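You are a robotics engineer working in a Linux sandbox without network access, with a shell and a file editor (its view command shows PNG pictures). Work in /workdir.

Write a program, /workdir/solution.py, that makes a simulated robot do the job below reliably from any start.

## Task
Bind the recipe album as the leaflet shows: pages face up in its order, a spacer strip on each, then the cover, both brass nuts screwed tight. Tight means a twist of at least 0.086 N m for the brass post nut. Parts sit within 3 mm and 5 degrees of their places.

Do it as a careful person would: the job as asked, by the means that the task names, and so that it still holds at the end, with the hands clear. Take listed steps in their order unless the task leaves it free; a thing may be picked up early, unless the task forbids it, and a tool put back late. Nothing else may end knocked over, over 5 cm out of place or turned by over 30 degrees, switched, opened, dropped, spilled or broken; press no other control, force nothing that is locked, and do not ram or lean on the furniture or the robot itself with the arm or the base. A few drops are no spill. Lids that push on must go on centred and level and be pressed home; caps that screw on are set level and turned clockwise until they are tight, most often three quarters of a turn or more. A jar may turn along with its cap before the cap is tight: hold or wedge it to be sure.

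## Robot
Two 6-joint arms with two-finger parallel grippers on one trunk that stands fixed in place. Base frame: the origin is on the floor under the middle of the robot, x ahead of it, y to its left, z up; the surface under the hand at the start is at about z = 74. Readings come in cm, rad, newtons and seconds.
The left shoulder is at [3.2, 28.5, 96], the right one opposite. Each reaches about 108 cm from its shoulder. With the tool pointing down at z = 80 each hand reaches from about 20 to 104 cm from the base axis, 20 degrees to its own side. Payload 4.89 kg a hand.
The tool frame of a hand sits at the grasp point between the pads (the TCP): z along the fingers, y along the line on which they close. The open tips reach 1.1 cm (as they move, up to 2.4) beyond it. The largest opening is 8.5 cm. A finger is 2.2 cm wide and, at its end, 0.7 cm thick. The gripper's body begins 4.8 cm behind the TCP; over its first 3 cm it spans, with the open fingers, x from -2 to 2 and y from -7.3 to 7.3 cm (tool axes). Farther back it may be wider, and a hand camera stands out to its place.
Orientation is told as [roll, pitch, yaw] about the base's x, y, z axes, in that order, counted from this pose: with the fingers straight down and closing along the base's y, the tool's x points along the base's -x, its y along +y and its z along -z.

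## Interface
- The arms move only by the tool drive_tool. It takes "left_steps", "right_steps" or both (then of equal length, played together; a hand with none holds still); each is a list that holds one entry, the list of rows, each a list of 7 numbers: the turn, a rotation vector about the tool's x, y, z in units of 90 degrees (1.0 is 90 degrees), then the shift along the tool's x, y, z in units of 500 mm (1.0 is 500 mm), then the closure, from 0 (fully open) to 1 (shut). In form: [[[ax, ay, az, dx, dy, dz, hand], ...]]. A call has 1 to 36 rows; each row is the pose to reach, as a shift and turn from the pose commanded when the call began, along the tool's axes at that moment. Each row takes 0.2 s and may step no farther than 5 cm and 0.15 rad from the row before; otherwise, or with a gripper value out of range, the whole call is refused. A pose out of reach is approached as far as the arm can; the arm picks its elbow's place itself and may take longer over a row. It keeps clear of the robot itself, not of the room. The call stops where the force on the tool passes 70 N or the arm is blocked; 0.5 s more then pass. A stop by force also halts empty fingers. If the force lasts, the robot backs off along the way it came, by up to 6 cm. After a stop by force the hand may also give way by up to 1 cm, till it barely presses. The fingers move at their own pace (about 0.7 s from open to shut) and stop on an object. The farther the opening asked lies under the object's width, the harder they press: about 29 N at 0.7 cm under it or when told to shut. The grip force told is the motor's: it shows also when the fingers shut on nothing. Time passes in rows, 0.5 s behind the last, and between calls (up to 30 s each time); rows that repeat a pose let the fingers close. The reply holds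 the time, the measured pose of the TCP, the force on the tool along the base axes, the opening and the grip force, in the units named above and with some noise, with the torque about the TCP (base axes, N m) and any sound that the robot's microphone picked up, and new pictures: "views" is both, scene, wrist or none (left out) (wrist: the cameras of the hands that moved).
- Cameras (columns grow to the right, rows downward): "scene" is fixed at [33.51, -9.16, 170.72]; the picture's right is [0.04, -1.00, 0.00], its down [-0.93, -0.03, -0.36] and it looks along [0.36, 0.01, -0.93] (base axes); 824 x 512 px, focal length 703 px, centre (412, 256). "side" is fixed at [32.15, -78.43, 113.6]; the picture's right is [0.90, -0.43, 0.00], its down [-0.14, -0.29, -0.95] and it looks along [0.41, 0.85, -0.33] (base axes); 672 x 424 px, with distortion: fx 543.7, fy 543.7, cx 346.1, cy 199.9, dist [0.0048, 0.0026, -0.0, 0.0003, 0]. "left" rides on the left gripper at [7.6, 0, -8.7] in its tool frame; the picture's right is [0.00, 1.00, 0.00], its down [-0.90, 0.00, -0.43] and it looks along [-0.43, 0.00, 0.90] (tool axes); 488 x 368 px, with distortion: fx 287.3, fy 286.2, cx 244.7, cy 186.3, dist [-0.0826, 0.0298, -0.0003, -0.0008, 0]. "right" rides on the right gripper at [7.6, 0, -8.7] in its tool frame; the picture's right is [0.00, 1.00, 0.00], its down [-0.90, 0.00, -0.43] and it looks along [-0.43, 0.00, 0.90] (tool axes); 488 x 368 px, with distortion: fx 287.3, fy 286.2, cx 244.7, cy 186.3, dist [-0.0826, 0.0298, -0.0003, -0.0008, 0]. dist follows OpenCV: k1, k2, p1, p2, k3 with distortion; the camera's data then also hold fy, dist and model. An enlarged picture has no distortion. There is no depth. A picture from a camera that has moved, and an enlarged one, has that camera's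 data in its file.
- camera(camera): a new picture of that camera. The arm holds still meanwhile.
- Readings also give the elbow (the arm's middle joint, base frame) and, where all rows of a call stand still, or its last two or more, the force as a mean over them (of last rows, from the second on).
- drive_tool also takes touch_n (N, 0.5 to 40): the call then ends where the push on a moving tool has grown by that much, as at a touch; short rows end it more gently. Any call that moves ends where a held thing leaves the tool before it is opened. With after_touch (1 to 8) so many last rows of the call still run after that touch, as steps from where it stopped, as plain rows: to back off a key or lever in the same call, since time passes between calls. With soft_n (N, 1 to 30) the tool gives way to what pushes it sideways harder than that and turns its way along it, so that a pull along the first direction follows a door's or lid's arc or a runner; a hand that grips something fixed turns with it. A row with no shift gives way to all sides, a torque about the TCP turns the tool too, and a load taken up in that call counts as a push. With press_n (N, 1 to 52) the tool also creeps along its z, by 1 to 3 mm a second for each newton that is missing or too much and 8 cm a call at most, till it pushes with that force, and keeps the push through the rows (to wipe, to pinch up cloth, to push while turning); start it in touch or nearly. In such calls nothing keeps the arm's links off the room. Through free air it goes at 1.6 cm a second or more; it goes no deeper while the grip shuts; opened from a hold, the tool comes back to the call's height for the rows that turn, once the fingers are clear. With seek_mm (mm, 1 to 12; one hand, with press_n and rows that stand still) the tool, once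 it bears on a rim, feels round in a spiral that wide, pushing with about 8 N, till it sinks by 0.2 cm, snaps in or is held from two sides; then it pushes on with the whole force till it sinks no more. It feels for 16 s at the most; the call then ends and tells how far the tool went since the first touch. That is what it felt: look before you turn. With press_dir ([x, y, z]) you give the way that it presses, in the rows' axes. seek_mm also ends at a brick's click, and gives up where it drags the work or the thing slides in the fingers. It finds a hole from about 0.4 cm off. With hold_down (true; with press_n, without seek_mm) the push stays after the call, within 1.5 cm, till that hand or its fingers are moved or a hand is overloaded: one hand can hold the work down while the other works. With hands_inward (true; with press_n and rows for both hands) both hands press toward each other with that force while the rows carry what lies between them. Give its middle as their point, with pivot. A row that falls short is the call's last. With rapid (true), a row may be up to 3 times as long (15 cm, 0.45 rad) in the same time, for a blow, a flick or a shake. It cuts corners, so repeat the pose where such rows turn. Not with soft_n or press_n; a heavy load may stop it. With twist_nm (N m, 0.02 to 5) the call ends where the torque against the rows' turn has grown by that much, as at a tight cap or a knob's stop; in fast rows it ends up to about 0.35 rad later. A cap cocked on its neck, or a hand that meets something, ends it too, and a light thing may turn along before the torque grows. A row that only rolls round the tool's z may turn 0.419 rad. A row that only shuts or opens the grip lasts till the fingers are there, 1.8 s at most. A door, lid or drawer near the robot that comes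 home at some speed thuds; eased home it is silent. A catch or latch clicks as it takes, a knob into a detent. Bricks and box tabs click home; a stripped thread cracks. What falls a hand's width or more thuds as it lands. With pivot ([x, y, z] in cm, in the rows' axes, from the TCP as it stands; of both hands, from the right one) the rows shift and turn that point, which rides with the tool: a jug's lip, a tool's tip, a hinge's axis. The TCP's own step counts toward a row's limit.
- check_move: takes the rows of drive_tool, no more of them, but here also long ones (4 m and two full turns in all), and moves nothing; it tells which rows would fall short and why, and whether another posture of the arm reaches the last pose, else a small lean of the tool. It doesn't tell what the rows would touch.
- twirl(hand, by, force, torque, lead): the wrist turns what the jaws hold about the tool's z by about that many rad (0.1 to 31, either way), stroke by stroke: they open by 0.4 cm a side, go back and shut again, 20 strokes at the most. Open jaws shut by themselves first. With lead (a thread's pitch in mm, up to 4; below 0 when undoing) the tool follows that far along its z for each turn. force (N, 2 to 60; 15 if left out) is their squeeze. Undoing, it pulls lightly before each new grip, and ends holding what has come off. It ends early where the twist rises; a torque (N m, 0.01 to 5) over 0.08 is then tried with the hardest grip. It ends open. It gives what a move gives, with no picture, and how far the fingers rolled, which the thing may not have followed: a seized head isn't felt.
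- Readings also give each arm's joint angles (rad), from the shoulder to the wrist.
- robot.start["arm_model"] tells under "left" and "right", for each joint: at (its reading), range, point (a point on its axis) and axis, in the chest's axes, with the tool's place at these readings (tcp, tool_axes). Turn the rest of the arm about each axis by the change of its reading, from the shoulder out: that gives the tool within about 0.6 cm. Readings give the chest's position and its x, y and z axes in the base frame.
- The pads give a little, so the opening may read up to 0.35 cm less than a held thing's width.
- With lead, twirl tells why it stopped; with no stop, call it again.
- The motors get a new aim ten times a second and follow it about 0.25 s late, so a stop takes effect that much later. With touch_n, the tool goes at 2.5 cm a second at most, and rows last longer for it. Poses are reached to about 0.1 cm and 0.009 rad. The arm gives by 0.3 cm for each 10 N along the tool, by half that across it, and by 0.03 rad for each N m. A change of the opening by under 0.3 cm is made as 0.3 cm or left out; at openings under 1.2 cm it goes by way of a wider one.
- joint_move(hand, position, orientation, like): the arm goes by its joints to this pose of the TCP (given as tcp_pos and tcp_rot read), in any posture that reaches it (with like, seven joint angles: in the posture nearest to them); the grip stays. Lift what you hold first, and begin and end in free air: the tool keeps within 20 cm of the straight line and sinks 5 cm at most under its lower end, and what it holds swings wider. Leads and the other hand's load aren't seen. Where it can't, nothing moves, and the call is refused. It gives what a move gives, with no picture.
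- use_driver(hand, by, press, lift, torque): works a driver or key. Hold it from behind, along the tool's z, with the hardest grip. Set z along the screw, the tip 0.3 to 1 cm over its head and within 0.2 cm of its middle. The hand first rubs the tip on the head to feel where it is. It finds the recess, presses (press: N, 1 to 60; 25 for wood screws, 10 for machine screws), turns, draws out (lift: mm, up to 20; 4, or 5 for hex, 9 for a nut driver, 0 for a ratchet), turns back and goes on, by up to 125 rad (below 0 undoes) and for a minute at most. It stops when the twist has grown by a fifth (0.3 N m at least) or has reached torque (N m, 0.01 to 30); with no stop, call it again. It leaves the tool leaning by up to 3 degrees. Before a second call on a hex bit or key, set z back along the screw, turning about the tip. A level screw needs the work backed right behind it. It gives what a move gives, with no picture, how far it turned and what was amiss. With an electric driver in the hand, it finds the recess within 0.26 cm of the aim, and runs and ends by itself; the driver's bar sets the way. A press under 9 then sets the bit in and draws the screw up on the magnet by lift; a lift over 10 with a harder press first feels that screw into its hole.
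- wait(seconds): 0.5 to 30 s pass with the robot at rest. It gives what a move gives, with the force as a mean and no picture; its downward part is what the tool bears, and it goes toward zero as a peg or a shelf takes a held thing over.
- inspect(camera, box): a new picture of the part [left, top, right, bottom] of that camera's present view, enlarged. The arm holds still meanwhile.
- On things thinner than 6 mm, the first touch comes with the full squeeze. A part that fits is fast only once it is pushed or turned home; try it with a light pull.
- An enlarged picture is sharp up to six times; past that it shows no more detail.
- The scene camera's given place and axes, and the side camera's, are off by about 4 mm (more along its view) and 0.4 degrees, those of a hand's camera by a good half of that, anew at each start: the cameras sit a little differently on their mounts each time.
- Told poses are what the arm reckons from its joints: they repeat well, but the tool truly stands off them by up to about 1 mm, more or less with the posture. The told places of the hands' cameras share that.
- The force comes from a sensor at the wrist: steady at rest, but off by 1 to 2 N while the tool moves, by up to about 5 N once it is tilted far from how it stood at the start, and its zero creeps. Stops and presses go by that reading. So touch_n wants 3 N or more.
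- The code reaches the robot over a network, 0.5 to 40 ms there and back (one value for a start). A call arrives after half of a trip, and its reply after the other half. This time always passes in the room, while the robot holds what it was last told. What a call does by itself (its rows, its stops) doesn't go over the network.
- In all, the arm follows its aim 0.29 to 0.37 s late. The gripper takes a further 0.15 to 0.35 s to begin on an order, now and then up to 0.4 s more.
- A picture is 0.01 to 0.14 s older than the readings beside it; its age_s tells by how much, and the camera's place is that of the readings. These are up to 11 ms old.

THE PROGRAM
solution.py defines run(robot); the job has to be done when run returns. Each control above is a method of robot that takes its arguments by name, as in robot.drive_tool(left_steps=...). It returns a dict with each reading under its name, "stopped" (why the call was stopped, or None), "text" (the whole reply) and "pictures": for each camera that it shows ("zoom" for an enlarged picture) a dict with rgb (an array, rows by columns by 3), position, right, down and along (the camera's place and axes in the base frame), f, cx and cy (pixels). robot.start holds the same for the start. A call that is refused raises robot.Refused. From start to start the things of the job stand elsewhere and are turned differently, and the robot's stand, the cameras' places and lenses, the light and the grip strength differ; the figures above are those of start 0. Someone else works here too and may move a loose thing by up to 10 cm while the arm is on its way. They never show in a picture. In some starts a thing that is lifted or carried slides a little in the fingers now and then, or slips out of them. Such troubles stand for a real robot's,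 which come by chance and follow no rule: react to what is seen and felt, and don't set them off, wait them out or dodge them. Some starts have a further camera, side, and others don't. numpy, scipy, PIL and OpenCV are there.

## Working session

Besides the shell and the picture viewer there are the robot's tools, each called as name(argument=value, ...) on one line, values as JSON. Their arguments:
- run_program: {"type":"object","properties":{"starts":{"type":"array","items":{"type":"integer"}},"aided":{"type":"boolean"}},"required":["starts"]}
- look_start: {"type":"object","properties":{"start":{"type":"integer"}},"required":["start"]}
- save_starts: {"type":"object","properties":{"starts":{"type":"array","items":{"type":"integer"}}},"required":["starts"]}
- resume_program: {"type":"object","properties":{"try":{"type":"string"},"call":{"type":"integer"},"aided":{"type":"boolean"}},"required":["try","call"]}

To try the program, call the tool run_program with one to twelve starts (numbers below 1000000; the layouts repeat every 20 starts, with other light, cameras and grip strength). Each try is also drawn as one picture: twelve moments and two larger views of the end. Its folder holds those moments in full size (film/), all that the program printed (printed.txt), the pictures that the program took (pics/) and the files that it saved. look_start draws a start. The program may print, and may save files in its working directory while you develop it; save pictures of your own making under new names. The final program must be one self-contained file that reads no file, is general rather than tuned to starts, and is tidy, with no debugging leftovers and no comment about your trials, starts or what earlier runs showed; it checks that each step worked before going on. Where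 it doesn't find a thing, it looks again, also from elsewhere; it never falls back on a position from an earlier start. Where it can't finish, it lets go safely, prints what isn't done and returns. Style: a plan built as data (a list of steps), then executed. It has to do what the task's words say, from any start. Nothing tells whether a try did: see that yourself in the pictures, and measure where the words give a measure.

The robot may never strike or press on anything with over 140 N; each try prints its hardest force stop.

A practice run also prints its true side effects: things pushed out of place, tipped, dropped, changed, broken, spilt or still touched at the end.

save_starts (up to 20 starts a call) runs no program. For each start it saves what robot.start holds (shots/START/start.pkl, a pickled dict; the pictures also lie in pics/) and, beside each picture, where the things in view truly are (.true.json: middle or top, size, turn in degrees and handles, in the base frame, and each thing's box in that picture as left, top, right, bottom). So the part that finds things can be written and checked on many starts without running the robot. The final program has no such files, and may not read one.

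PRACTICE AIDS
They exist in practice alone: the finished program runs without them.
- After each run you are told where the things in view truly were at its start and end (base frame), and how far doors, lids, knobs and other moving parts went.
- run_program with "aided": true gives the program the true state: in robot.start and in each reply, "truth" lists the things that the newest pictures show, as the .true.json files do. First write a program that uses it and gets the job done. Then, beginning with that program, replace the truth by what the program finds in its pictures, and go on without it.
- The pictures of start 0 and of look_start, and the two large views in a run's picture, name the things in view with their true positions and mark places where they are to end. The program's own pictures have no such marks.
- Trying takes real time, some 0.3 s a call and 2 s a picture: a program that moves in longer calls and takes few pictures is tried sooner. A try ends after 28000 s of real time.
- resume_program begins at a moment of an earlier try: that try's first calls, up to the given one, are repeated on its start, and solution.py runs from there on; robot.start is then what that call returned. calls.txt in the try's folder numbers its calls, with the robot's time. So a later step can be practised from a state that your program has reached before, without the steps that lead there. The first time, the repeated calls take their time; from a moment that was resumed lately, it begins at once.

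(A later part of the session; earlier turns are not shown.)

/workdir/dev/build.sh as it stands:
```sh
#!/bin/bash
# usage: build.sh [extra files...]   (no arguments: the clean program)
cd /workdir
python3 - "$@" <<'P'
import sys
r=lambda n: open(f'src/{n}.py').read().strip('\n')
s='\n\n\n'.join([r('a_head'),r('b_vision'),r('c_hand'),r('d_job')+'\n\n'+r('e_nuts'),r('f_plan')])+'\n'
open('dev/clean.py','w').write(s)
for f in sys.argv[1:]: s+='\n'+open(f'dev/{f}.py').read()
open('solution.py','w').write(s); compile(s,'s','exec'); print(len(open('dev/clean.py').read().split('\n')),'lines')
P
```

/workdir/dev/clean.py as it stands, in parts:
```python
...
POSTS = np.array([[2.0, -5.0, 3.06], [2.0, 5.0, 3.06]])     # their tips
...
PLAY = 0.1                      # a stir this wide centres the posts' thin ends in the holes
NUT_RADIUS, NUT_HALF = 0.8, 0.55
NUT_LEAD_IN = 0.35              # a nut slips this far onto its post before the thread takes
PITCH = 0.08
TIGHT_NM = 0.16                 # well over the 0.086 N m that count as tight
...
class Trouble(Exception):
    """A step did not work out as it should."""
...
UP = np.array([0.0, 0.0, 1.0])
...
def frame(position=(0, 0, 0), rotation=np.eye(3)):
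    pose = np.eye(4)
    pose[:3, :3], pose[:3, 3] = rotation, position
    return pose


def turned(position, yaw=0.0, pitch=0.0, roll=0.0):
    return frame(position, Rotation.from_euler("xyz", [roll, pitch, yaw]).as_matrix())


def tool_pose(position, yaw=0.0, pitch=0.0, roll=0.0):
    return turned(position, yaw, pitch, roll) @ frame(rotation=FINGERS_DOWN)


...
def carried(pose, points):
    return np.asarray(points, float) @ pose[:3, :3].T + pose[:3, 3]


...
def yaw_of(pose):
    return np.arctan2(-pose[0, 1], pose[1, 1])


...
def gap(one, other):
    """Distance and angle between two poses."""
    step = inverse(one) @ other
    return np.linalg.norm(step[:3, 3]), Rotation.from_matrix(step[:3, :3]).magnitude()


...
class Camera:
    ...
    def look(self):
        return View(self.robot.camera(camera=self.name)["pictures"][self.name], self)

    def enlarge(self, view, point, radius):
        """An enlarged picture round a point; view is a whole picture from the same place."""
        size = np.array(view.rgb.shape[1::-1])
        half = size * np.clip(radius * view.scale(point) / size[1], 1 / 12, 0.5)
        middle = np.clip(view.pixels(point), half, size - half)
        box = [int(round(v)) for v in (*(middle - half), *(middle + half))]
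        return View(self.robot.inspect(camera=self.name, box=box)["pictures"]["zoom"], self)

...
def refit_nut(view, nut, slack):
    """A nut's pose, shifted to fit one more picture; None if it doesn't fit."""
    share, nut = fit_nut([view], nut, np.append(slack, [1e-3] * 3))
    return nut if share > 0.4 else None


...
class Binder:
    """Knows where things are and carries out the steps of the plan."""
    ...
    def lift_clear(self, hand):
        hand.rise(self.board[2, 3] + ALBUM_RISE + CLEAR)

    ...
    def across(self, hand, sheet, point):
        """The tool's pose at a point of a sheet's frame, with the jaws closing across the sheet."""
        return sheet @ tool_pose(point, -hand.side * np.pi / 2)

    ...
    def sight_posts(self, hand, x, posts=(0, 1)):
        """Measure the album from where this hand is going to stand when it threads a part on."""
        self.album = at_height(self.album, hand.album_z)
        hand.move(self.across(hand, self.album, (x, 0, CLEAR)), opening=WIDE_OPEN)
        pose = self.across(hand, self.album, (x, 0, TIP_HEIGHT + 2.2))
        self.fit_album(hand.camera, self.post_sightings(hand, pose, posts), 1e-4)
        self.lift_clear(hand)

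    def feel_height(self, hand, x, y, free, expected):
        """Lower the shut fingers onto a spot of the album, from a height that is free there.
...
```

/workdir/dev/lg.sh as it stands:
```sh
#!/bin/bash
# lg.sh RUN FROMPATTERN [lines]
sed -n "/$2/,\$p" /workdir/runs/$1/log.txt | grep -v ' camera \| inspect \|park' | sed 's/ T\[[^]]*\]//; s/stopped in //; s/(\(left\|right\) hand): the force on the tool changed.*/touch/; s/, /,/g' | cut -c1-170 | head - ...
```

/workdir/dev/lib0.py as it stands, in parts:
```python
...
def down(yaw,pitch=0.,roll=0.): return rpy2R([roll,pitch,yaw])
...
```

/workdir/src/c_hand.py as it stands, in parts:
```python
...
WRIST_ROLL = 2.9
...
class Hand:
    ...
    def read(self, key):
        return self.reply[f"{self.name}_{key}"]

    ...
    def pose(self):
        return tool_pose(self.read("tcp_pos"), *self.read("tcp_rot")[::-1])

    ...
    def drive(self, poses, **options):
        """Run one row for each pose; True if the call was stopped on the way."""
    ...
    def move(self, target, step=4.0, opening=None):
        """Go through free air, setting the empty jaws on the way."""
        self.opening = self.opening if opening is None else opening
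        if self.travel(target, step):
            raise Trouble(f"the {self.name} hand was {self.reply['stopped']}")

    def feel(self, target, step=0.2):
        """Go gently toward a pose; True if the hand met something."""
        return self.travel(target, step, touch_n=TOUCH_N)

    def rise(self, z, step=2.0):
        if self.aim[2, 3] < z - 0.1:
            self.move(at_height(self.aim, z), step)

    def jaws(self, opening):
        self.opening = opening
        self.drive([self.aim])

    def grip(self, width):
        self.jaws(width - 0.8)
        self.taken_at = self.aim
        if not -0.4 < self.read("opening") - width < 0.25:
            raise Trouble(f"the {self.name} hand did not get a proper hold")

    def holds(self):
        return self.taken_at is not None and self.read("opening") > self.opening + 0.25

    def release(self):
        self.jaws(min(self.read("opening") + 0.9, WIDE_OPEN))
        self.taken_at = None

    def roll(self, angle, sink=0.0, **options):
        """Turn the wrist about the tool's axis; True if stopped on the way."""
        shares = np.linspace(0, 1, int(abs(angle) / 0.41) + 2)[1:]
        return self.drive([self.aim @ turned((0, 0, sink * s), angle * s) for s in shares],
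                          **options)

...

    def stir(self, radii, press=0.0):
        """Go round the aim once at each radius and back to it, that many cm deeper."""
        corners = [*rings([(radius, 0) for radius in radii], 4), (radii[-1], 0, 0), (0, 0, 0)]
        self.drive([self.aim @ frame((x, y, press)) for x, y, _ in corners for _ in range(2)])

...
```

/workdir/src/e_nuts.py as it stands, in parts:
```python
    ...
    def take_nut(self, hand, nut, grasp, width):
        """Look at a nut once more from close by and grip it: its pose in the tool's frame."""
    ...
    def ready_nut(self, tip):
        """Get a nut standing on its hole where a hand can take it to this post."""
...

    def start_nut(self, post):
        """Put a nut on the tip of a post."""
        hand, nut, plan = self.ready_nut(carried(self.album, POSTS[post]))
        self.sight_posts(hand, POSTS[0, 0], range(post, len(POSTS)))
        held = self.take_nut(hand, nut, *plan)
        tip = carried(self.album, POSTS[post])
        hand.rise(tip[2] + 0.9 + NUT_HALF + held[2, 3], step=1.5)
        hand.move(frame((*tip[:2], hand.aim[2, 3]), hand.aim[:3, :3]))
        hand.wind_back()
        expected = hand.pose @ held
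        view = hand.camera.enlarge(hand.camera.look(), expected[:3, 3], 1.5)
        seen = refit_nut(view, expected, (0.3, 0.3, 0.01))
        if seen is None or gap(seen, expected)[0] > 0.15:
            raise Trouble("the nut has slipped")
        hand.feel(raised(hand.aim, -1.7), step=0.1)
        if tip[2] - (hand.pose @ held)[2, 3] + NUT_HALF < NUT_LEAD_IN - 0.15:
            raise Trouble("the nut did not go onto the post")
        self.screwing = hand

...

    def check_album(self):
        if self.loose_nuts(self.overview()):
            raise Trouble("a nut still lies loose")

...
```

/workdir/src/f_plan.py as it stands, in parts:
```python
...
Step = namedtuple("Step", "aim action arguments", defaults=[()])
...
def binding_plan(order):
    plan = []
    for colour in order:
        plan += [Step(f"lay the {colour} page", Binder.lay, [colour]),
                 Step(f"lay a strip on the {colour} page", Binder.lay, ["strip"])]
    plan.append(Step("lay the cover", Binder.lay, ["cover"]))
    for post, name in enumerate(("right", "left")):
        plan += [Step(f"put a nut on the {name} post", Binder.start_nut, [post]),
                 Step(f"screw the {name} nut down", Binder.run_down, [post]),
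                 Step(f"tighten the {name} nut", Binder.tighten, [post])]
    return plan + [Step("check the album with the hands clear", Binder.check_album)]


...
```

```bash
cd /workdir && dev/lg.sh 013_start2 'put a nut' 30; echo; head -30 runs/014_start2/log.txt | cut -c1-200
```

```text
== put a nut on the right post after call 46 clock 63.7 real 65
    > overview [62.84 -9.02 75.03] r[0. 0. 0.]
    > loose_nuts [[71.2,1.9,75.2],[80.5,1.6,75.2]]
  #49 77.2 r examine_nut.move p[72.2,-8.08,87.29] r[0.126,-0.3,-0.007] F[-0.4,-0.1,1.9] op 8.51 
  #52 78.8 r examine_nut.move p[72.24,3.87,87.28] r[0.124,-0.3,-0.005] F[-1.0,-0.4,1.2] op 8.51 
    > locate_nut [71.35  1.95 75.59] axis [-0.08 -0.01  1.  ] near [71.19  1.93 75.23]
    > plan_grasp [71.35  1.95 77.62] ypr [-0.  0.  0.] w 1.6
  #55 83.2 r sight_posts.move p[66.12,-9.05,83.49] r[0.0,0.002,1.572] F[0.0,0.5,0.8] op 8.51 
  #56 84.2 r post_sightings.move p[66.04,-9.07,81.77] r[0.002,0.002,1.572] F[-0.2,0.5,0.0] op 8.51 
    > fit_album [64.05 -9.03 76.47] r[ 0.  0. -0.] mount [0.01 0.03 0.04] r[ 0.  -0.1 -0. ]
  #60 85.3 r rise.move p[66.06,-9.07,83.55] r[0.0,0.002,1.572] F[-0.8,0.4,-0.3] op 8.51 
  #61 88.5 r take_nut.move p[71.41,1.95,84.52] r[0.0,0.002,0.0] F[-0.9,-0.3,0.3] op 3.04 
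  #62 89.7 r take_nut.move p[71.44,1.94,80.63] r[0.0,0.002,0.002] F[-0.6,0.2,0.6] op 3.04 
    > refit_nut [71.34  1.95 75.57] guess [71.35  1.95 75.58] share 0.94
  #65 91.4 r take_nut.move p[71.34,1.92,79.24] r[0.0,0.002,0.002] F[-0.4,0.1,0.1] op 2.57 
  #66 93.4 r take_nut.feel p[71.32,1.92,77.62] r[0.0,0.002,0.002] F[-0.5,0.4,0.1] op 2.57 
  #67 94.6 r grip.jaws p[71.32,1.92,77.62] r[0.0,0.002,0.002] F[-0.4,0.7,0.1] op 1.55 
  #68 96.3 r rise.move p[71.33,1.9,83.02] r[0.0,0.002,0.002] F[-0.3,0.1,-0.3] op 1.55 
  #69 98.1 r start_nut.move p[66.04,-14.03,83.03] r[0.0,0.002,0.0] F[-0.2,0.3,0.0] op 1.55 
  #70 100.3 r wind_back.roll p[66.06,-14.01,82.97] r[-0.003,-0.003,3.128] F[-0.5,0.3,0.2] op 1.55 
    > refit_nut [ 66.07 -13.89  80.92] guess [ 66.03 -14.03  80.92] share 0.52
  #73 103.5 r start_nut.feel p[66.1,-14.04,82.11] r[-0.003,-0.003,3.126] F[-0.4,0.0,0.1] op 1.55 STOP row 13 touch
!! TROUBLE the nut did not go onto the post
  #74 104.5 r rise.move p[66.09,-14.05,83.46] r[-0.003,-0.003,3.126] F[-0.1,-0.1,-0.2] op 1.55 
  #75 109.9 r execute.let_go p[71.35,1.91,83.49] r[0.0,0.002,0.0] F[-0.7,-0.1,-0.2] op 1.55 
  #76 113.7 r let_go.feel p[71.35,1.93,77.66] r[0.0,0.0,0.0] F[-0.3,0.4,0.8] op 1.55 
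  #77 115.0 r release.jaws p[71.35,1.92,77.66] r[0.0,0.0,0.0] F[-0.3,0.3,0.8] op 2.48 
== put a nut on the right post after call 77 clock 115.0 real 122
  #78 116.4 r rise.move p[71.35,1.92,83.48] r[0.0,0.0,0.0] F[-0.1,0.4,-0.2] op 2.48 
    > overview [62.84 -9.02 75.03] r[0. 0. 0.]

d (0, 0)
  #1 101.3 r dev_run.move p[66.08, -14.03, 82.56] r[-0.004, -0.003, 3.126] F[-0.3, 0.0, 0.1] T[0.01, -0.05, 0.02] op 1.55 
  #2 103.4 r dev_run.feel p[66.09, -14.02, 82.09] r[-0.004, -0.003, 3.126] F[-0.7, 0.0, 0.5] T[-0.03, -0.06, 0.01] op 1.55 STOP stopped in row 8 (right hand): the force on the tool changed by as much 
  #3 106.4 r dev_run.stir p[66.04, -14.01, 81.98] r[-0.004, -0.003, 3.126] F[-0.3, -0.2, 0.1] T[0.03, -0.04, 0.01] op 1.55 
  #4 108.1 r dev_run.feel p[66.06, -14.03, 81.79] r[-0.004, -0.003, 3.126] F[-0.6, 0.0, 0.7] T[-0.02, -0.09, 0.02] op 1.55 STOP stopped in row 6 (right hand): the force on the tool changed by as much 
  #5 109.7 r dev_run.move p[66.06, -14.05, 82.45] r[-0.004, -0.003, 3.126] F[-0.4, 0.4, -0.9] T[-0.07, -0.06, 0.0] op 1.55 
  #6 camera right dev_run
[([66.0, -13.9, 80.5], 0), ([64.0, -8.9, 78.6], 0)]
d (-0.1, 0)
  #7 110.7 r dev_run.move p[65.96, -14.06, 82.44] r[-0.004, -0.003, 3.126] F[-0.2, 0.5, -1.0] T[-0.08, -0.02, 0.0] op 1.55 
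  #8 113.3 r dev_run.feel p[65.96, -14.03, 81.78] r[-0.004, -0.003, 3.126] F[-0.2, 0.3, 0.6] T[-0.02, -0.02, 0.01] op 1.55 STOP stopped in row 10 (right hand): the force on the tool changed by as much
  #9 114.9 r dev_run.move p[65.96, -14.05, 82.51] r[-0.004, -0.003, 3.126] F[-0.7, 0.2, -0.8] T[-0.04, -0.09, 0.0] op 1.55 
  #10 camera right dev_run
[([65.9, -13.9, 80.5], 0), ([63.9, -8.9, 78.7], 0)]
d (0, 0.1)
  #11 116.0 r dev_run.move p[66.07, -13.92, 82.51] r[-0.004, -0.003, 3.126] F[-0.8, 0.4, -0.6] T[-0.07, -0.1, 0.01] op 1.55 
  #12 118.5 r dev_run.feel p[66.09, -13.96, 81.91] r[-0.007, -0.002, 3.126] F[-0.4, 0.4, 1.3] T[0.13, -0.04, 0.03] op 1.58 STOP stopped in row 10 (right hand): the force on the tool changed by as much
  #13 119.9 r dev_run.move p[66.09, -13.96, 82.47] r[-0.002, -0.002, 3.126] F[-0.6, 0.3, -0.7] T[-0.05, -0.07, -0.01] op 1.58 
  #14 camera right dev_run
[([66.1, -13.8, 80.5], 2), ([64.1, -8.8, 78.8], 2)]
d (0, -0.1)
  #15 120.9 r dev_run.move p[66.01, -14.15, 82.45] r[-0.002, -0.002, 3.126] F[-0.3, 0.0, -0.8] T[-0.02, -0.02, -0.01] op 1.55 
  #16 123.6 r dev_run.feel p[66.04, -14.11, 81.8] r[-0.002, -0.002, 3.126] F[-0.3, 0.5, 0.2] T[-0.07, -0.05, 0.02] op 1.55 STOP stopped in row 11 (right hand): the force on the tool changed by as much
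  #17 125.2 r dev_run.move p[66.04, -14.14, 82.47] r[-0.002, -0.002, 3.126] F[-0.1, -0.3, -0.6] T[0.03, -0.01, 0.01] op 1.55 
  #18 camera right dev_run
[([66.0, -14.0, 80.5], 1), ([64.0, -9.0, 78.7], 1)]
d (0.1, 0)
  #19 126.2 r dev_run.move p[66.12, -14.02, 82.54] r[-0.002, -0.002, 3.126] F[-0.1, -0.1, -0.7] T[0.0, -0.01, 0.01] op 1.55 
  #20 128.5 r dev_run.feel p[66.14, -14.05, 81.9] r[-0.009, -0.001, 3.126] F[-0.7, 0.0, 0.2] T[0.01, -0.09, 0.03] op 1.58 STOP stopped in row 9 (right hand): the force on the tool changed by as much a
  #21 129.9 r dev_run.move p[66.14, -14.05, 82.55] r[0.002, 0.0, 3.126] F[-0.4, -0.3, -0.7] T[0.02, -0.04, 0.0] op 1.55 
```

```bash
cd /workdir && cat dev/e5.py | head -60; cut -c1-220 runs/006_start1/printed.txt | head -70
```

```text
def run(robot):
    b=Bot(robot); t0=time.time()
    A=np.array([64,6,77.9])
    def truth(n=''):
        rep=robot.camera(camera='side')
        for t in rep['truth']:
            if 'nut' in t['name'] or 'cover' in t['name']: print('    T',t['name'],t['centre'],t['yaw'],t['tilt'],t['foot_top_z'])
        return rep['pictures']['side']
    h='right'; R=down(np.pi/2)
    sp=truth()
    def side(n): b.zoom('side',boxat(sp,[66,2,78.5],40),n)
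    side('z0')
    c=np.array([71.1,-6.7,75.6])
    zg=75.1+0.25+2.42
    b.move(h,[c[0],c[1],84],R,op=2.8)
    b.move(h,np.array([c[0],c[1],zg]),R)
    b.jaws(h,0.8); b.show(h,'grip')
    b.move(h,[c[0],c[1],zg+5],R,step=2)
    b.move(h,np.array([A[0]+2,A[1]-5,zg+4.8]),R)
    q=b.last[h+'_joint angles'][6]
    def roll(by,dz=0,**kw):
        n=int(np.ceil(abs(by)/0.41))
        return b.rows(h,[[0,0,by*i/n/(np.pi/2),0,0,dz*i/n/50,b.grip[h]] for i in range(1,n+1)],**kw)
    roll(-2.9-q); b.show(h,'wound'); print(b.last[h+'_joint angles'])
    b.move(h,[A[0]+2,A[1]-5,zg+3.5],step=0.1,touch_n=4); b.show(h,'down'); print('  bottom at',b.pos(h)[2]-zg+75.1)
    truth(); side('z1')
    for i in range(9):
        rep=roll(5.8,0.08*5.8/6.283,twist_nm=0.07)
        b.show(h,'stroke'); print(b.last[h+'_joint angles'])
        truth(); side(f'z{i+2}')
        if rep['stopped']: break
        b.jaws(h,2.4,1); roll(-5.8); b.jaws(h,0.8,1)
    print('real',time.time()-t0,b.last['clock'])
    for i in range(12):
        b.rows(h,[[0,0,0.06/(np.pi/2),0,0,0,b.grip[h]]]*3); b.show(h,'inch')
    truth(); side('zend')
    T album title cover [64.1, 6.0, 78.7] -90.0 1 [78.5, 79.0]
    T brass post nut [71.1, -6.7, 75.6] -76.0 0 [75.1, 76.2]
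    T brass post nut [63.8, -5.1, 75.6] 149.0 0 [75.1, 76.2]
    T album back cover [64.0, 6.0, 77.9] -90.0 0 [76.3, 79.6]
grip right t 227.7 p [71.08, -6.72, 77.79] r [0.0, 0.0, 1.569] F [-0.2, 0.1, 0.1] T [0.01, -0.02, 0.02] op 1.56 gf 25.4 stop None
wound right t 231.7 p [65.97, 0.99, 82.55] r [-0.005, -0.003, -2.952] F [0.0, -0.3, 0.3] T [0.06, 0.0, 0.01] op 1.56 gf 25.5 stop None
[0.438, 0.752, 0.0, 1.361, 2.11, 1.566, -2.894]
down right t 234.2 p [65.99, 1.01, 81.93] r [-0.002, -0.005, -2.951] F [-0.4, 0.2, 0.6] T [-0.04, -0.09, 0.02] op 1.56 gf 25.7 stop stopped in row 10 (right hand): the force on the tool changed by as much as was asked; t
  bottom at 79.26
    T album title cover [64.0, 5.9, 78.7] -91.0 2 [78.5, 79.0]
    T brass post nut [66.0, 0.9, 79.8] 25.0 0 [79.2, 80.4]
    T brass post nut [63.8, -5.1, 75.6] 149.0 0 [75.1, 76.2]
    T album back cover [64.0, 6.0, 77.9] -90.0 0 [76.3, 79.6]
stroke right t 237.8 p [66.01, 1.0, 81.87] r [0.0, 0.002, -2.463] F [-0.6, 0.0, 0.4] T [-0.06, -0.11, 0.0] op 1.56 gf 25.9 stop None
[0.44, 0.761, 0.0, 1.368, 2.131, 1.569, 2.902]
    T album title cover [64.0, 5.9, 78.7] -91.0 2 [78.5, 79.0]
    T brass post nut [66.0, 0.9, 79.7] 53.0 0 [79.2, 80.3]
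    T brass post nut [63.8, -5.1, 75.6] 149.0 0 [75.1, 76.2]
    T album back cover [64.0, 5.9, 77.9] -90.0 0 [76.3, 79.6]
stroke right t 247.8 p [65.99, 0.99, 81.76] r [-0.002, 0.002, -2.468] F [0.1, 0.6, 0.1] T [-0.07, -0.08, 0.01] op 1.56 gf 25.6 stop None
[0.438, 0.761, 0.0, 1.37, 2.133, 1.569, 2.906]
    T album title cover [64.0, 5.9, 78.7] -91.0 2 [78.5, 79.0]
    T brass post nut [63.8, -5.1, 75.6] 149.0 0 [75.1, 76.2]
    T album back cover [64.0, 5.9, 77.9] -90.0 0 [76.3, 79.6]
stroke right t 259.2 p [66.03, 0.99, 81.73] r [0.0, 0.0, -2.464] F [-0.6, 0.0, 0.3] T [-0.02, -0.09, -0.01] op 1.56 gf 26.3 stop None
[0.44, 0.763, 0.0, 1.367, 2.129, 1.571, 2.902]
    T album title cover [64.0, 5.9, 78.7] -91.0 2 [78.5, 79.0]
    T brass post nut [63.8, -5.1, 75.6] 149.0 0 [75.1, 76.2]
    T album back cover [64.1, 5.9, 77.9] -90.0 0 [76.3, 79.6]
stroke right t 270.0 p [65.94, 0.97, 81.62] r [0.002, 0.0, -2.47] F [-0.2, 0.1, 0.3] T [0.0, 0.0, -0.02] op 1.56 gf 25.7 stop None
[0.44, 0.763, 0.0, 1.372, 2.135, 1.573, 2.909]
    T album title cover [64.0, 5.9, 78.7] -91.0 2 [78.5, 79.0]
    T brass post nut [63.8, -5.1, 75.6] 149.0 0 [75.1, 76.2]
    T album back cover [64.1, 5.9, 77.9] -90.0 0 [76.3, 79.6]
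stroke right t 278.7 p [65.97, 1.0, 81.65] r [0.0, -0.002, 1.316] F [-0.5, 0.6, 0.2] T [0.0, -0.03, -0.06] op 1.56 gf 25.8 stop stopped in row 7 (right hand): the torque grew by the amount asked; the commanded pose is no
[0.44, 0.763, 0.0, 1.37, 2.135, 1.569, -0.878]
    T album title cover [64.0, 5.9, 78.8] -90.0 0 [78.7, 78.9]
    T brass post nut [63.8, -5.1, 75.6] 149.0 0 [75.1, 76.2]
    T album back cover [64.0, 5.9, 77.9] -89.0 0 [76.3, 79.6]
real 205.68000864982605 278.7
inch right t 279.9 p [65.95, 1.0, 81.65] r [0.0, -0.002, 1.257] F [-1.1, 0.5, 0.0] T [-0.06, -0.09, 0.06] op 1.51 gf 25.1 stop None
inch right t 281.1 p [65.93, 1.03, 81.65] r [0.0, -0.002, 1.197] F [-0.9, 0.6, -0.1] T [-0.08, -0.04, 0.11] op 1.56 gf 25.4 stop None
inch right t 282.3 p [65.98, 1.04, 81.65] r [0.0, -0.002, 1.14] F [-0.9, 0.1, 0.3] T [-0.02, -0.09, 0.1] op 1.56 gf 25.0 stop None
inch right t 283.5 p [65.94, 1.04, 81.65] r [0.0, -0.002, 1.079] F [-1.7, 0.9, 0.3] T [-0.07, -0.1, 0.11] op 1.56 gf 25.8 stop None
inch right t 284.7 p [65.91, 1.05, 81.65] r [0.002, 0.0, 1.017] F [-1.7, 0.7, 0.2] T [-0.09, -0.07, 0.13] op 1.56 gf 25.7 stop None
inch right t 285.9 p [66.0, 1.0, 81.64] r [0.002, -0.002, 0.962] F [-1.3, 0.4, 0.4] T [-0.07, -0.08, 0.12] op 1.56 gf 25.8 stop None
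inch right t 287.1 p [65.96, 1.01, 81.64] r [0.003, 0.0, 0.899] F [-1.2, 0.3, 0.3] T [0.0, -0.03, 0.12] op 1.61 gf 25.3 stop None
inch right t 288.3 p [65.92, 1.02, 81.63] r [0.004, 0.0, 0.838] F [-0.9, 0.6, 0.2] T [-0.06, -0.09, 0.1] op 1.61 gf 26.5 stop None
inch right t 289.5 p [65.93, 1.02, 81.63] r [0.002, 0.0, 0.78] F [-0.3, 0.2, 0.3] T [-0.04, -0.06, 0.08] op 1.61 gf 26.5 stop None
inch right t 290.7 p [65.93, 1.01, 81.63] r [0.002, 0.0, 0.714] F [-0.5, 0.3, 0.2] T [-0.06, -0.11, 0.06] op 1.61 gf 26.7 stop None
inch right t 291.9 p [65.94, 1.01, 81.63] r [0.002, 0.0, 0.654] F [-0.3, 0.3, 0.0] T [-0.06, -0.05, 0.05] op 1.61 gf 26.1 stop None
inch right t 293.1 p [65.94, 1.01, 81.63] r [0.002, 0.0, 0.595] F [-0.3, 0.0, 0.0] T [-0.04, -0.08, 0.02] op 1.56 gf 25.6 stop None
    T album title cover [64.0, 5.9, 78.8] -92.0 0 [78.7, 78.9]
    T brass post nut [65.9, 0.9, 79.5] 15.0 0 [78.9, 80.0]
    T brass post nut [63.8, -5.1, 75.6] 149.0 0 [75.1, 76.2]
    T album back cover [64.0, 5.9, 77.9] -91.0 0 [76.3, 79.6]
```

```bash
cd /workdir && python3 - <<'P'
import re
def sub(path, old, new):
    s=open(path).read(); assert s.count(old)==1,(path,old,s.count(old)); open(path,'w').write(s.replace(old,new))
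def between(path, a, b, new):
    s=open(path).read(); i=s.index(a); j=s.index(b,i); open(path,'w').write(s[:i]+new+s[j:])
open('dev/ed.py','w').write('''def sub(path, old, new):
    s=open(path).read(); assert s.count(old)==1,(path,old,s.count(old)); open(path,'w').write(s.replace(old,new))
def between(path, a, b, new):
    s=open(path).read(); i=s.index(a); j=s.index(b,i) if b else len(s); open(path,'w').write(s[:i]+new+s[j:])
A,B,C,D,E,F=[f'src/{n}.py' for n in ('a_head','b_vision','c_hand','d_job','e_nuts','f_plan')]
''')
between('src/c_hand.py','    def roll(self','    def stir(self','''    def roll(self, over, wrist, pitch=0.0, **options):
        """Turn the upright tool over a spot to this wrist angle; True if stopped on the way."""
        start = tool_pose((*over[:2], self.aim[2, 3]), yaw_of(self.aim))
        turn = wrist - self.read("joint angles")[6]
        angles = np.linspace(0, turn, int(abs(turn) / 0.4) + 2)
        return self.drive([start @ turned((0, 0, pitch * angle / (2 * np.pi)), angle)
                           for angle in angles], **options)

''')
between('src/e_nuts.py','    def start_nut(self','    def check_album(self','''    def screw_on(self, post):
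        hand, nut, plan = self.ready_nut(carried(self.album, POSTS[post]))
        self.sight_posts(hand, POSTS[0, 0], range(post, len(POSTS)))
        self.start_nut(hand, self.take_nut(hand, nut, *plan), POSTS[post])
        self.run_down(hand)
        self.screwing = hand

    def start_nut(self, hand, held, tip):
        """Slip the held nut onto the tip of a post."""
        def over_tip(height):
            return self.across(hand, self.album, tip + UP * (height + NUT_HALF)) @ frame(-held[:3, 3])

        hand.rise(over_tip(3)[2, 3], step=1.5)
        hand.move(over_tip(3))
        expected = hand.pose @ held
        view = hand.camera.enlarge(hand.camera.look(), expected[:3, 3], 1.5)
        seen = refit_nut(view, expected, (0.3, 0.3, 0.01))
        if seen is None or gap(seen, expected)[0] > 0.2 or not hand.holds():
            raise Trouble("the nut has slipped")
        hand.move(over_tip(0.5), step=1)
        for radius in (PLAY, PLAY, 2 * PLAY, 2 * PLAY, None):
            hand.feel(over_tip(-0.8), step=0.1)
            if hand.pose[2, 3] < over_tip(0.1 - NUT_LEAD_IN)[2, 3]:
                break
            if radius is None:
                raise Trouble("the nut did not go onto the post")
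            hand.stir([radius], press=0.1)
        hand.taken_at = hand.aim

    def run_down(self, hand):
        """Spin the nut down its post, stroke by stroke, till it bears on the cover."""
        post = hand.pose[:3, 3]
        for _ in range(12):
            if hand.roll(post, WRIST_ROLL, PITCH, twist_nm=0.07):
                return
            hand.release()
            hand.roll(post, -WRIST_ROLL)
            hand.grip(2 * NUT_RADIUS)
        raise Trouble("the nut turns without getting tight")

    def tighten(self, post):
        hand = self.screwing
        hand.reply = self.robot.twirl(hand=hand.name, by=3, force=15, torque=TIGHT_NM,
                                      lead=10 * PITCH)
        hand.aim, hand.opening, hand.taken_at = hand.pose, hand.read("opening"), None
        if "rose to the torque" not in (hand.reply["stopped"] or ""):
            raise Trouble("the nut is not tight yet")

    def check_nut(self, post):
        """Feel that a nut has come all the way down."""
        hand, top = self.screwing, self.stack + 2 * NUT_HALF
        self.lift_clear(hand)
        hand.jaws(0)
        if abs(self.feel_height(hand, *POSTS[post, :2], top + 1, top) - top) > 0.15:
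            raise Trouble("the nut is not down on the cover")

''')
between('src/f_plan.py','        plan += [Step(f"put a nut','    return plan + [Step("check','''        plan += [Step(f"screw a nut onto the {name} post", Binder.screw_on, [post]),
                 Step(f"tighten the {name} nut", Binder.tighten, [post]),
                 Step(f"check the {name} nut", Binder.check_nut, [post])]
''')
P
echo 'ATTEMPTS = 2' > dev/two_tries.py; dev/build.sh rec two_tries
```

```text
1201 lines
```

run_program(starts=[0,3,7], aided=true)

```text
start 0: the program ran to its end; ended at 830 s after 460 calls; force stops 0; side effects: none; picture: runs/015_start0/film.png
truly, at the start (base frame, cm): red recipe page middle [77.7, 19.0, 76.1], turned -90.0 degrees; spacer strip middle [60.5, -4.0, 76.0], turned -90.0 degrees; yellow recipe page middle [77.7, -27.0, 76.1], turned -90.0 degrees; spacer strip middle [56.0, -4.0, 76.0], turned -90.0 degrees; teal recipe page middle [58.3, 19.0, 76.1], turned -90.0 degrees; spacer strip middle [60.5, -27.0, 76.0], turned -90.0 degrees; pink recipe page middle [68.0, 19.0, 76.1], turned -90.0 degrees; spacer strip middle [56.0, -27.0, 76.0], turned -90.0 degrees; album title cover middle [68.5, -27.0, 76.0], turned -90.0 degrees; brass post nut middle [75.0, -14.4, 75.6], turned 31.0 degrees; brass post nut middle [76.9, -3.2, 75.6], turned 61.0 degrees; album back cover middle [69.0, -4.0, 77.9], turned -90.0 degrees; grey project board middle [68.0, -4.0, 75.5], turned -90.0 degrees
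truly, at the end (base frame, cm): red recipe page middle [69.0, -3.8, 76.8], turned -90.0 degrees; spacer strip middle [71.1, -3.8, 76.9], turned -90.0 degrees; yellow recipe page middle [69.1, -3.8, 77.3], turned -90.0 degrees; spacer strip middle [71.1, -3.8, 77.4], turned -90.0 degrees; teal recipe page middle [69.0, -3.8, 77.8], turned -90.0 degrees; spacer strip middle [71.1, -3.8, 77.9], turned -90.0 degrees; pink recipe page middle [69.0, -3.8, 78.3], turned -90.0 degrees; spacer strip middle [71.1, -3.7, 78.4], turned -90.0 degrees; album title cover middle [69.1, -3.7, 78.6], turned -90.0 degrees; brass post nut middle [71.1, -8.8, 79.3], turned 107.0 degrees; brass post nut middle [71.1, 1.2, 79.3], turned 135.0 degrees
The album is bound: red, yellow, teal, pink, the cover, both nuts tight.
clock 830.5 real 1463 calls 461

start 3: the program ran to its end; ended at 758 s after 449 calls; force stops 0; side effects: none; picture: runs/015_start3/film.png
truly, at the start (base frame, cm): red recipe page middle [72.7, 24.0, 76.1], turned -90.0 degrees; spacer strip middle [55.5, 1.0, 76.0], turned -90.0 degrees; yellow recipe page middle [72.7, -22.0, 76.1], turned -90.0 degrees; spacer strip middle [51.0, 1.0, 76.0], turned -90.0 degrees; teal recipe page middle [53.3, 24.0, 76.1], turned -90.0 degrees; spacer strip middle [55.5, -22.0, 76.0], turned -90.0 degrees; pink recipe page middle [63.0, 24.0, 76.1], turned -90.0 degrees; spacer strip middle [51.0, -22.0, 76.0], turned -90.0 degrees; album title cover middle [63.5, -22.0, 76.0], turned -90.0 degrees; brass post nut middle [70.0, 10.0, 75.6], turned -175.0 degrees; brass post nut middle [63.4, -12.1, 75.6], turned 66.0 degrees; album back cover middle [64.0, 1.0, 77.9], turned -90.0 degrees; grey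 project board middle [63.0, 1.0, 75.5], turned -90.0 degrees
truly, at the end (base frame, cm): red recipe page middle [63.9, 0.8, 76.8], turned -90.0 degrees; spacer strip middle [65.9, 0.8, 76.9], turned -90.0 degrees; yellow recipe page middle [64.0, 0.9, 77.3], turned -90.0 degrees; spacer strip middle [66.0, 0.8, 77.4], turned -90.0 degrees; teal recipe page middle [63.9, 0.8, 77.8], turned -90.0 degrees; spacer strip middle [66.0, 0.9, 77.9], turned -90.0 degrees; pink recipe page middle [64.0, 0.8, 78.3], turned -90.0 degrees; spacer strip middle [66.0, 0.9, 78.4], turned -90.0 degrees; album title cover middle [64.0, 0.9, 78.7], turned -90.0 degrees; brass post nut middle [65.9, 5.9, 79.7], turned 7.0 degrees; brass post nut middle [66.0, -4.1, 79.3], turned 149.0 degrees; album back cover middle [63.9, 0.9, 77.9], turned -90.0 degrees; grey project board middle [63.0, 0.9, 75.5], turned -90.0 degrees; album leaflet middle [91.0, 11.1, 87.3], turned -92.0 degrees
Trying to lay the red page: the left hand was stopped in row 5 (left hand): the held thing left the tool; the commanded pose is now the measured one.
Trying to tighten the left nut: the nut is not tight yet.
Trying to tighten the left nut: the nut is not tight yet.
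Not done: tighten the left nut; check the left nut; check the album with the hands clear.
clock 757.7 real 1310 calls 450

start 7: the program ran to its end; ended at 624 s after 384 calls; force stops 0; side effects: none; picture: runs/015_start7/film.png
truly, at the start (base frame, cm): red recipe page middle [72.7, 24.0, 76.1], turned -90.0 degrees; spacer strip middle [55.5, 1.0, 76.0], turned -90.0 degrees; yellow recipe page middle [72.7, -22.0, 76.1], turned -90.0 degrees; spacer strip middle [51.0, 1.0, 76.0], turned -90.0 degrees; teal recipe page middle [53.3, 24.0, 76.1], turned -90.0 degrees; spacer strip middle [55.5, -22.0, 76.0], turned -90.0 degrees; pink recipe page middle [63.0, 24.0, 76.1], turned -90.0 degrees; spacer strip middle [51.0, -22.0, 76.0], turned -90.0 degrees; album title cover middle [63.5, -22.0, 76.0], turned -90.0 degrees; brass post nut middle [60.5, 14.2, 75.6], turned -87.0 degrees; brass post nut middle [75.5, 3.3, 75.6], turned -14.0 degrees; album back cover middle [64.0, 1.0, 77.9], turned -90.0 degrees; grey project board middle [63.0, 1.0, 75.5], turned -90.0 degrees; album leaflet middle [91.6, -9.5, 87.3], turned -90.0 degrees
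truly, at the end (base frame, cm): red recipe page middle [64.0, 0.8, 76.8], turned -90.0 degrees; spacer strip middle [66.0, 0.8, 76.9], turned -90.0 degrees; yellow recipe page middle [64.1, 0.8, 77.3], turned -90.0 degrees; spacer strip middle [66.1, 0.7, 77.4], turned -90.0 degrees; teal recipe page middle [64.0, 0.7, 77.8], turned -90.0 degrees; spacer strip middle [66.1, 0.8, 77.9], turned -90.0 degrees; pink recipe page middle [64.1, 0.7, 78.3], turned -90.0 degrees; spacer strip middle [66.0, 0.8, 78.4], turned -90.0 degrees; album title cover middle [64.1, 0.7, 78.7], turned -90.0 degrees; brass post nut middle [66.0, -4.2, 79.7], turned 89.0 degrees; brass post nut middle [75.5, 3.2, 75.6], turned -14.0 degrees; album back cover middle [64.0, 0.8, 77.9], turned -90.0 degrees; grey project board middle [63.0, 0.9, 75.5], turned -90.0 degrees; album leaflet middle [91.6, -9.5, 87.3], turned -90.0 degrees
Trying to tighten the right nut: the nut is not tight yet.
Trying to tighten the right nut: the nut is not tight yet.
Not done: tighten the right nut; check the right nut; screw a nut onto the left post; tighten the left nut; check the left nut; check the album with the hands clear.
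clock 624.0 real 1128 calls 385
```

```bash
cd /workdir; grep -n 'start_nut\|run_down\|tighten\|refit_nut\|check_nut' runs/015_start7/log.txt | cut -c1-330 | tail -16; echo;  grep -n 'start_nut\|run_down\|tighten\|refit_nut\|check_nut' runs/015_start3/log.txt | sed 's/stopped in //; s/the commanded.*//' | cut -c1-250 | tail -42
```

```text
472:  #361 556.0 l start_nut.feel p[66.07, -4.16, 81.87] r[0.0, 0.003, -1.578] F[-0.2, 0.2, 2.1] T[-0.01, 0.0, 0.03] op 1.59 STOP stopped in row 12 (left hand): the force on the tool changed by as much as was asked; the commanded pose now lies on the row's line, as far along as t
473:  #362 558.5 l run_down.roll p[66.08, -4.12, 81.86] r[-0.004, -0.003, 2.74] F[-1.1, 2.7, 1.4] T[0.04, -0.01, 0.05] op 1.59 
475:  #364 560.6 l run_down.roll p[65.98, -4.31, 81.86] r[-0.004, -0.003, 2.74] F[-0.1, -0.1, 0.7] T[0.01, 0.01, 0.03] op 2.52 
477:  #366 563.1 l run_down.roll p[66.04, -4.18, 81.88] r[-0.005, -0.004, 2.74] F[-0.5, 2.7, 2.5] T[0.11, 0.04, 0.0] op 1.59 
479:  #368 565.5 l run_down.roll p[65.94, -4.38, 81.86] r[-0.005, -0.004, 2.74] F[0.2, -0.3, 0.2] T[0.04, 0.05, 0.02] op 2.52 
481:  #370 567.8 l run_down.roll p[66.02, -4.19, 81.87] r[-0.006, -0.003, 2.74] F[0.1, 1.5, 2.1] T[0.17, 0.01, 0.03] op 1.59 
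483:  #372 570.1 l run_down.roll p[66.01, -4.3, 81.85] r[-0.006, -0.003, 2.74] F[0.1, -0.7, 0.8] T[0.1, 0.04, 0.04] op 2.52 
485:  #374 572.8 l run_down.roll p[66.03, -4.26, 81.88] r[-0.014, -0.007, 2.74] F[0.2, 2.4, 1.4] T[0.06, 0.1, 0.03] op 1.59 
487:  #376 575.1 l run_down.roll p[65.92, -4.3, 81.9] r[-0.007, -0.004, 2.74] F[0.0, -0.2, 0.7] T[0.05, 0.03, 0.01] op 2.52 
489:  #378 577.7 l run_down.roll p[65.98, -4.19, 81.89] r[-0.005, -0.003, 2.74] F[0.4, 1.0, 0.6] T[0.0, 0.09, 0.02] op 1.59 
491:  #380 580.0 l run_down.roll p[65.95, -4.29, 81.91] r[-0.008, 0.005, 2.74] F[0.1, -0.3, 0.6] T[0.03, 0.06, 0.03] op 2.52 
493:  #382 582.3 l run_down.roll p[65.99, -4.22, 81.79] r[-0.005, 0.0, 2.742] F[0.0, 0.3, 1.0] T[0.09, 0.03, 0.02] op 1.59 STOP stopped in row 3 (left hand): the torque grew by the amount asked; the commanded pose is now the measured one
494:== tighten the right nut after call 382 clock 582.3 real 986
495:  #383 607.1 l action.tighten p[66.04, -4.23, 81.82] r[0.011, 0.007, -1.311] F[0.7, -0.7, 0.4] T[0.12, 0.11, 0.03] op 2.52 
497:== tighten the right nut after call 383 clock 607.1 real 1063
498:  #384 624.0 l action.tighten p[66.02, -4.25, 81.84] r[0.0, 0.01, -2.217] F[0.4, -0.3, 0.3] T[0.04, 0.09, 0.05] op 2.52 

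488:  #370 557.6 r start_nut.stir p[66.01, -4.02, 82.17] r[-0.002, 0.003, 1.574] F[0.4, 0.2, 2.8] T[-0.02, 0.01, 0.0] op 1.6 
489:  #371 558.9 r start_nut.feel p[66.01, -4.02, 82.17] r[-0.002, 0.003, 1.574] F[0.4, 0.2, 1.5] T[0.0, 0.02, 0.0] op 1.6 STOP row 4 (right hand): the force on the tool changed by as much as was asked; 
490:  #372 562.0 r start_nut.stir p[66.05, -4.04, 82.17] r[-0.002, 0.003, 1.574] F[0.3, 0.5, 2.6] T[-0.03, 0.03, -0.01] op 1.6 
491:  #373 563.2 r start_nut.feel p[66.05, -4.05, 82.17] r[-0.002, 0.003, 1.574] F[0.2, 0.8, 1.1] T[-0.09, -0.01, -0.01] op 1.6 STOP row 4 (right hand): the force on the tool changed by as much as was asked; 
492:  #374 566.3 r start_nut.stir p[66.09, -4.03, 82.05] r[-0.002, 0.005, 1.574] F[-0.1, -0.4, -0.9] T[-0.05, 0.0, 0.01] op 1.56 
493:  #375 568.0 r start_nut.feel p[66.06, -4.02, 81.82] r[-0.003, 0.003, 1.574] F[1.1, 0.2, 0.3] T[-0.01, 0.04, -0.01] op 1.56 STOP row 6 (right hand): the force on the tool changed by as much as was asked; 
494:  #376 571.8 r run_down.roll p[66.05, -4.02, 81.77] r[-0.002, -0.001, -2.52] F[0.3, -0.1, -0.4] T[0.0, 0.02, 0.0] op 1.56 
496:  #378 577.0 r run_down.roll p[66.05, -4.01, 81.79] r[0.0, -0.001, -3.009] F[0.3, 0.1, -0.2] T[0.0, 0.04, 0.0] op 2.49 
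498:  #380 582.1 r run_down.roll p[66.08, -4.01, 81.74] r[0.0, -0.002, -2.524] F[0.0, 0.1, -0.2] T[-0.02, -0.03, 0.03] op 1.56 
500:  #382 587.0 r run_down.roll p[66.08, -4.03, 81.74] r[0.0, 0.0, -3.007] F[0.3, -0.2, 0.0] T[0.05, 0.02, 0.01] op 2.49 
502:  #384 592.1 r run_down.roll p[66.06, -4.02, 81.68] r[0.0, 0.0, -2.527] F[0.5, -0.2, -0.9] T[0.01, 0.08, -0.01] op 1.6 
504:  #386 597.2 r run_down.roll p[66.06, -4.0, 81.67] r[0.0, 0.002, -3.007] F[0.0, 0.1, -0.1] T[-0.03, 0.0, -0.02] op 2.49 
506:  #388 604.1 r run_down.roll p[66.1, -4.0, 81.59] r[-0.002, -0.002, -2.529] F[0.9, -0.5, -0.1] T[0.03, 0.1, 0.0] op 1.6 
508:  #390 609.2 r run_down.roll p[66.11, -3.99, 81.58] r[0.0, 0.0, -3.004] F[-0.1, 0.1, 0.0] T[-0.02, -0.02, -0.01] op 2.53 
510:  #392 615.1 r run_down.roll p[66.08, -4.07, 81.5] r[0.0, 0.0, -2.53] F[0.4, 0.3, -0.4] T[-0.06, 0.02, 0.01] op 1.6 
512:  #394 620.3 r run_down.roll p[66.08, -4.05, 81.53] r[0.0, 0.002, -3.007] F[0.1, 0.3, -0.5] T[-0.04, -0.01, -0.01] op 2.53 
514:  #396 625.8 r run_down.roll p[66.08, -4.04, 81.46] r[0.0, -0.003, -2.529] F[0.5, -0.4, 0.2] T[0.0, 0.03, 0.0] op 1.6 
516:  #398 630.9 r run_down.roll p[66.08, -4.0, 81.41] r[0.0, -0.002, -3.007] F[0.7, 0.3, 0.3] T[-0.03, 0.07, 0.0] op 2.53 
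518:  #400 636.1 r run_down.roll p[66.07, -4.04, 81.35] r[0.0, 0.0, -1.146] F[-0.2, -0.1, 0.0] T[0.07, -0.02, -0.1] op 1.56 STOP row 14 (right hand): the torque grew by the amount asked; 
519:== tighten the right nut after call 400 clock 636.1 real 1156
520:  #401 648.1 r action.tighten p[66.08, -4.06, 81.37] r[-0.002, -0.002, -1.335] F[0.1, 0.0, -0.4] T[0.0, -0.01, 0.0] op 2.49 STOP the twist at the wrist rose to the torque asked for
523:  #403 650.8 r check_nut.jaws p[66.04, -4.09, 83.49] r[-0.002, -0.002, -1.335] F[0.4, 0.0, -0.1] T[0.0, 0.04, -0.03] op 0.0 
551:    > refit_nut [69.95  9.97 75.56] guess [70.05  9.91 75.57] share 0.91
556:  #428 689.5 l start_nut.move p[65.95, 5.94, 85.09] r[0.005, 0.0, -1.532] F[0.4, 0.0, -0.9] T[0.0, 0.09, -0.06] op 1.6 
557:  #429 camera left start_nut
558:  #430 inspect left start_nut
559:    > refit_nut [65.98  5.97 83.03] guess [65.89  5.99 83.03] share 0.68
560:  #431 691.0 l start_nut.move p[65.96, 5.96, 82.64] r[0.005, 0.0, -1.531] F[0.2, -0.5, -0.2] T[0.11, 0.06, -0.02] op 1.6 
561:  #432 693.4 l start_nut.feel p[65.95, 5.96, 82.05] r[0.005, 0.0, -1.531] F[-0.1, 0.2, 0.0] T[0.02, 0.04, 0.0] op 1.6 STOP row 9 (left hand): the force on the tool changed by as much as was asked; 
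562:  #433 696.5 l start_nut.stir p[65.95, 6.0, 81.92] r[0.005, 0.0, -1.531] F[0.1, -0.5, -0.5] T[0.06, 0.05, -0.03] op 1.6 
563:  #434 698.1 l start_nut.feel p[65.99, 5.99, 81.78] r[0.004, 0.0, -1.532] F[0.3, -0.3, 0.0] T[0.01, 0.09, -0.04] op 1.6 STOP row 6 (left hand): the force on the tool changed by as much as was asked; 
564:  #435 701.0 l run_down.roll p[66.03, 5.92, 81.75] r[-0.005, 0.006, 2.871] F[-0.3, 0.5, -0.9] T[-0.05, -0.01, -0.04] op 1.6 
566:  #437 703.3 l run_down.roll p[65.91, 5.71, 81.77] r[-0.006, -0.003, 2.871] F[0.0, -0.1, -0.5] T[0.03, 0.04, -0.04] op 2.53 
568:  #439 706.2 l run_down.roll p[65.93, 5.89, 81.79] r[-0.011, -0.003, 2.871] F[0.6, 3.0, -0.2] T[0.21, 0.06, -0.01] op 1.6 
570:  #441 708.3 l run_down.roll p[65.95, 5.86, 81.78] r[-0.002, -0.002, 2.871] F[0.2, 0.1, 0.1] T[0.01, 0.05, -0.03] op 2.53 
572:  #443 710.6 l run_down.roll p[65.95, 5.89, 81.78] r[-0.002, -0.002, 2.871] F[0.2, 0.9, -0.1] T[-0.01, 0.02, -0.04] op 1.6 
574:  #445 712.9 l run_down.roll p[65.92, 5.8, 81.78] r[-0.01, -0.004, 2.871] F[0.7, 0.1, 0.1] T[0.02, 0.11, -0.02] op 2.53 
576:  #447 715.4 l run_down.roll p[65.94, 5.9, 81.76] r[-0.009, -0.002, 2.871] F[0.0, -0.4, -0.8] T[0.1, -0.02, -0.04] op 1.6 STOP row 3 (left hand): the torque grew by the amount asked; 
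577:== tighten the left nut after call 447 clock 715.4 real 1249
578:  #448 740.2 l action.tighten p[65.92, 5.91, 81.75] r[0.005, 0.009, -1.182] F[-0.1, -0.4, 0.0] T[0.07, -0.01, -0.01] op 2.49 
580:== tighten the left nut after call 448 clock 740.2 real 1281
581:  #449 757.7 l action.tighten p[65.88, 5.85, 81.78] r[0.002, 0.011, -2.089] F[-0.3, 0.0, -0.7] T[0.03, -0.02, -0.03] op 2.49 
```

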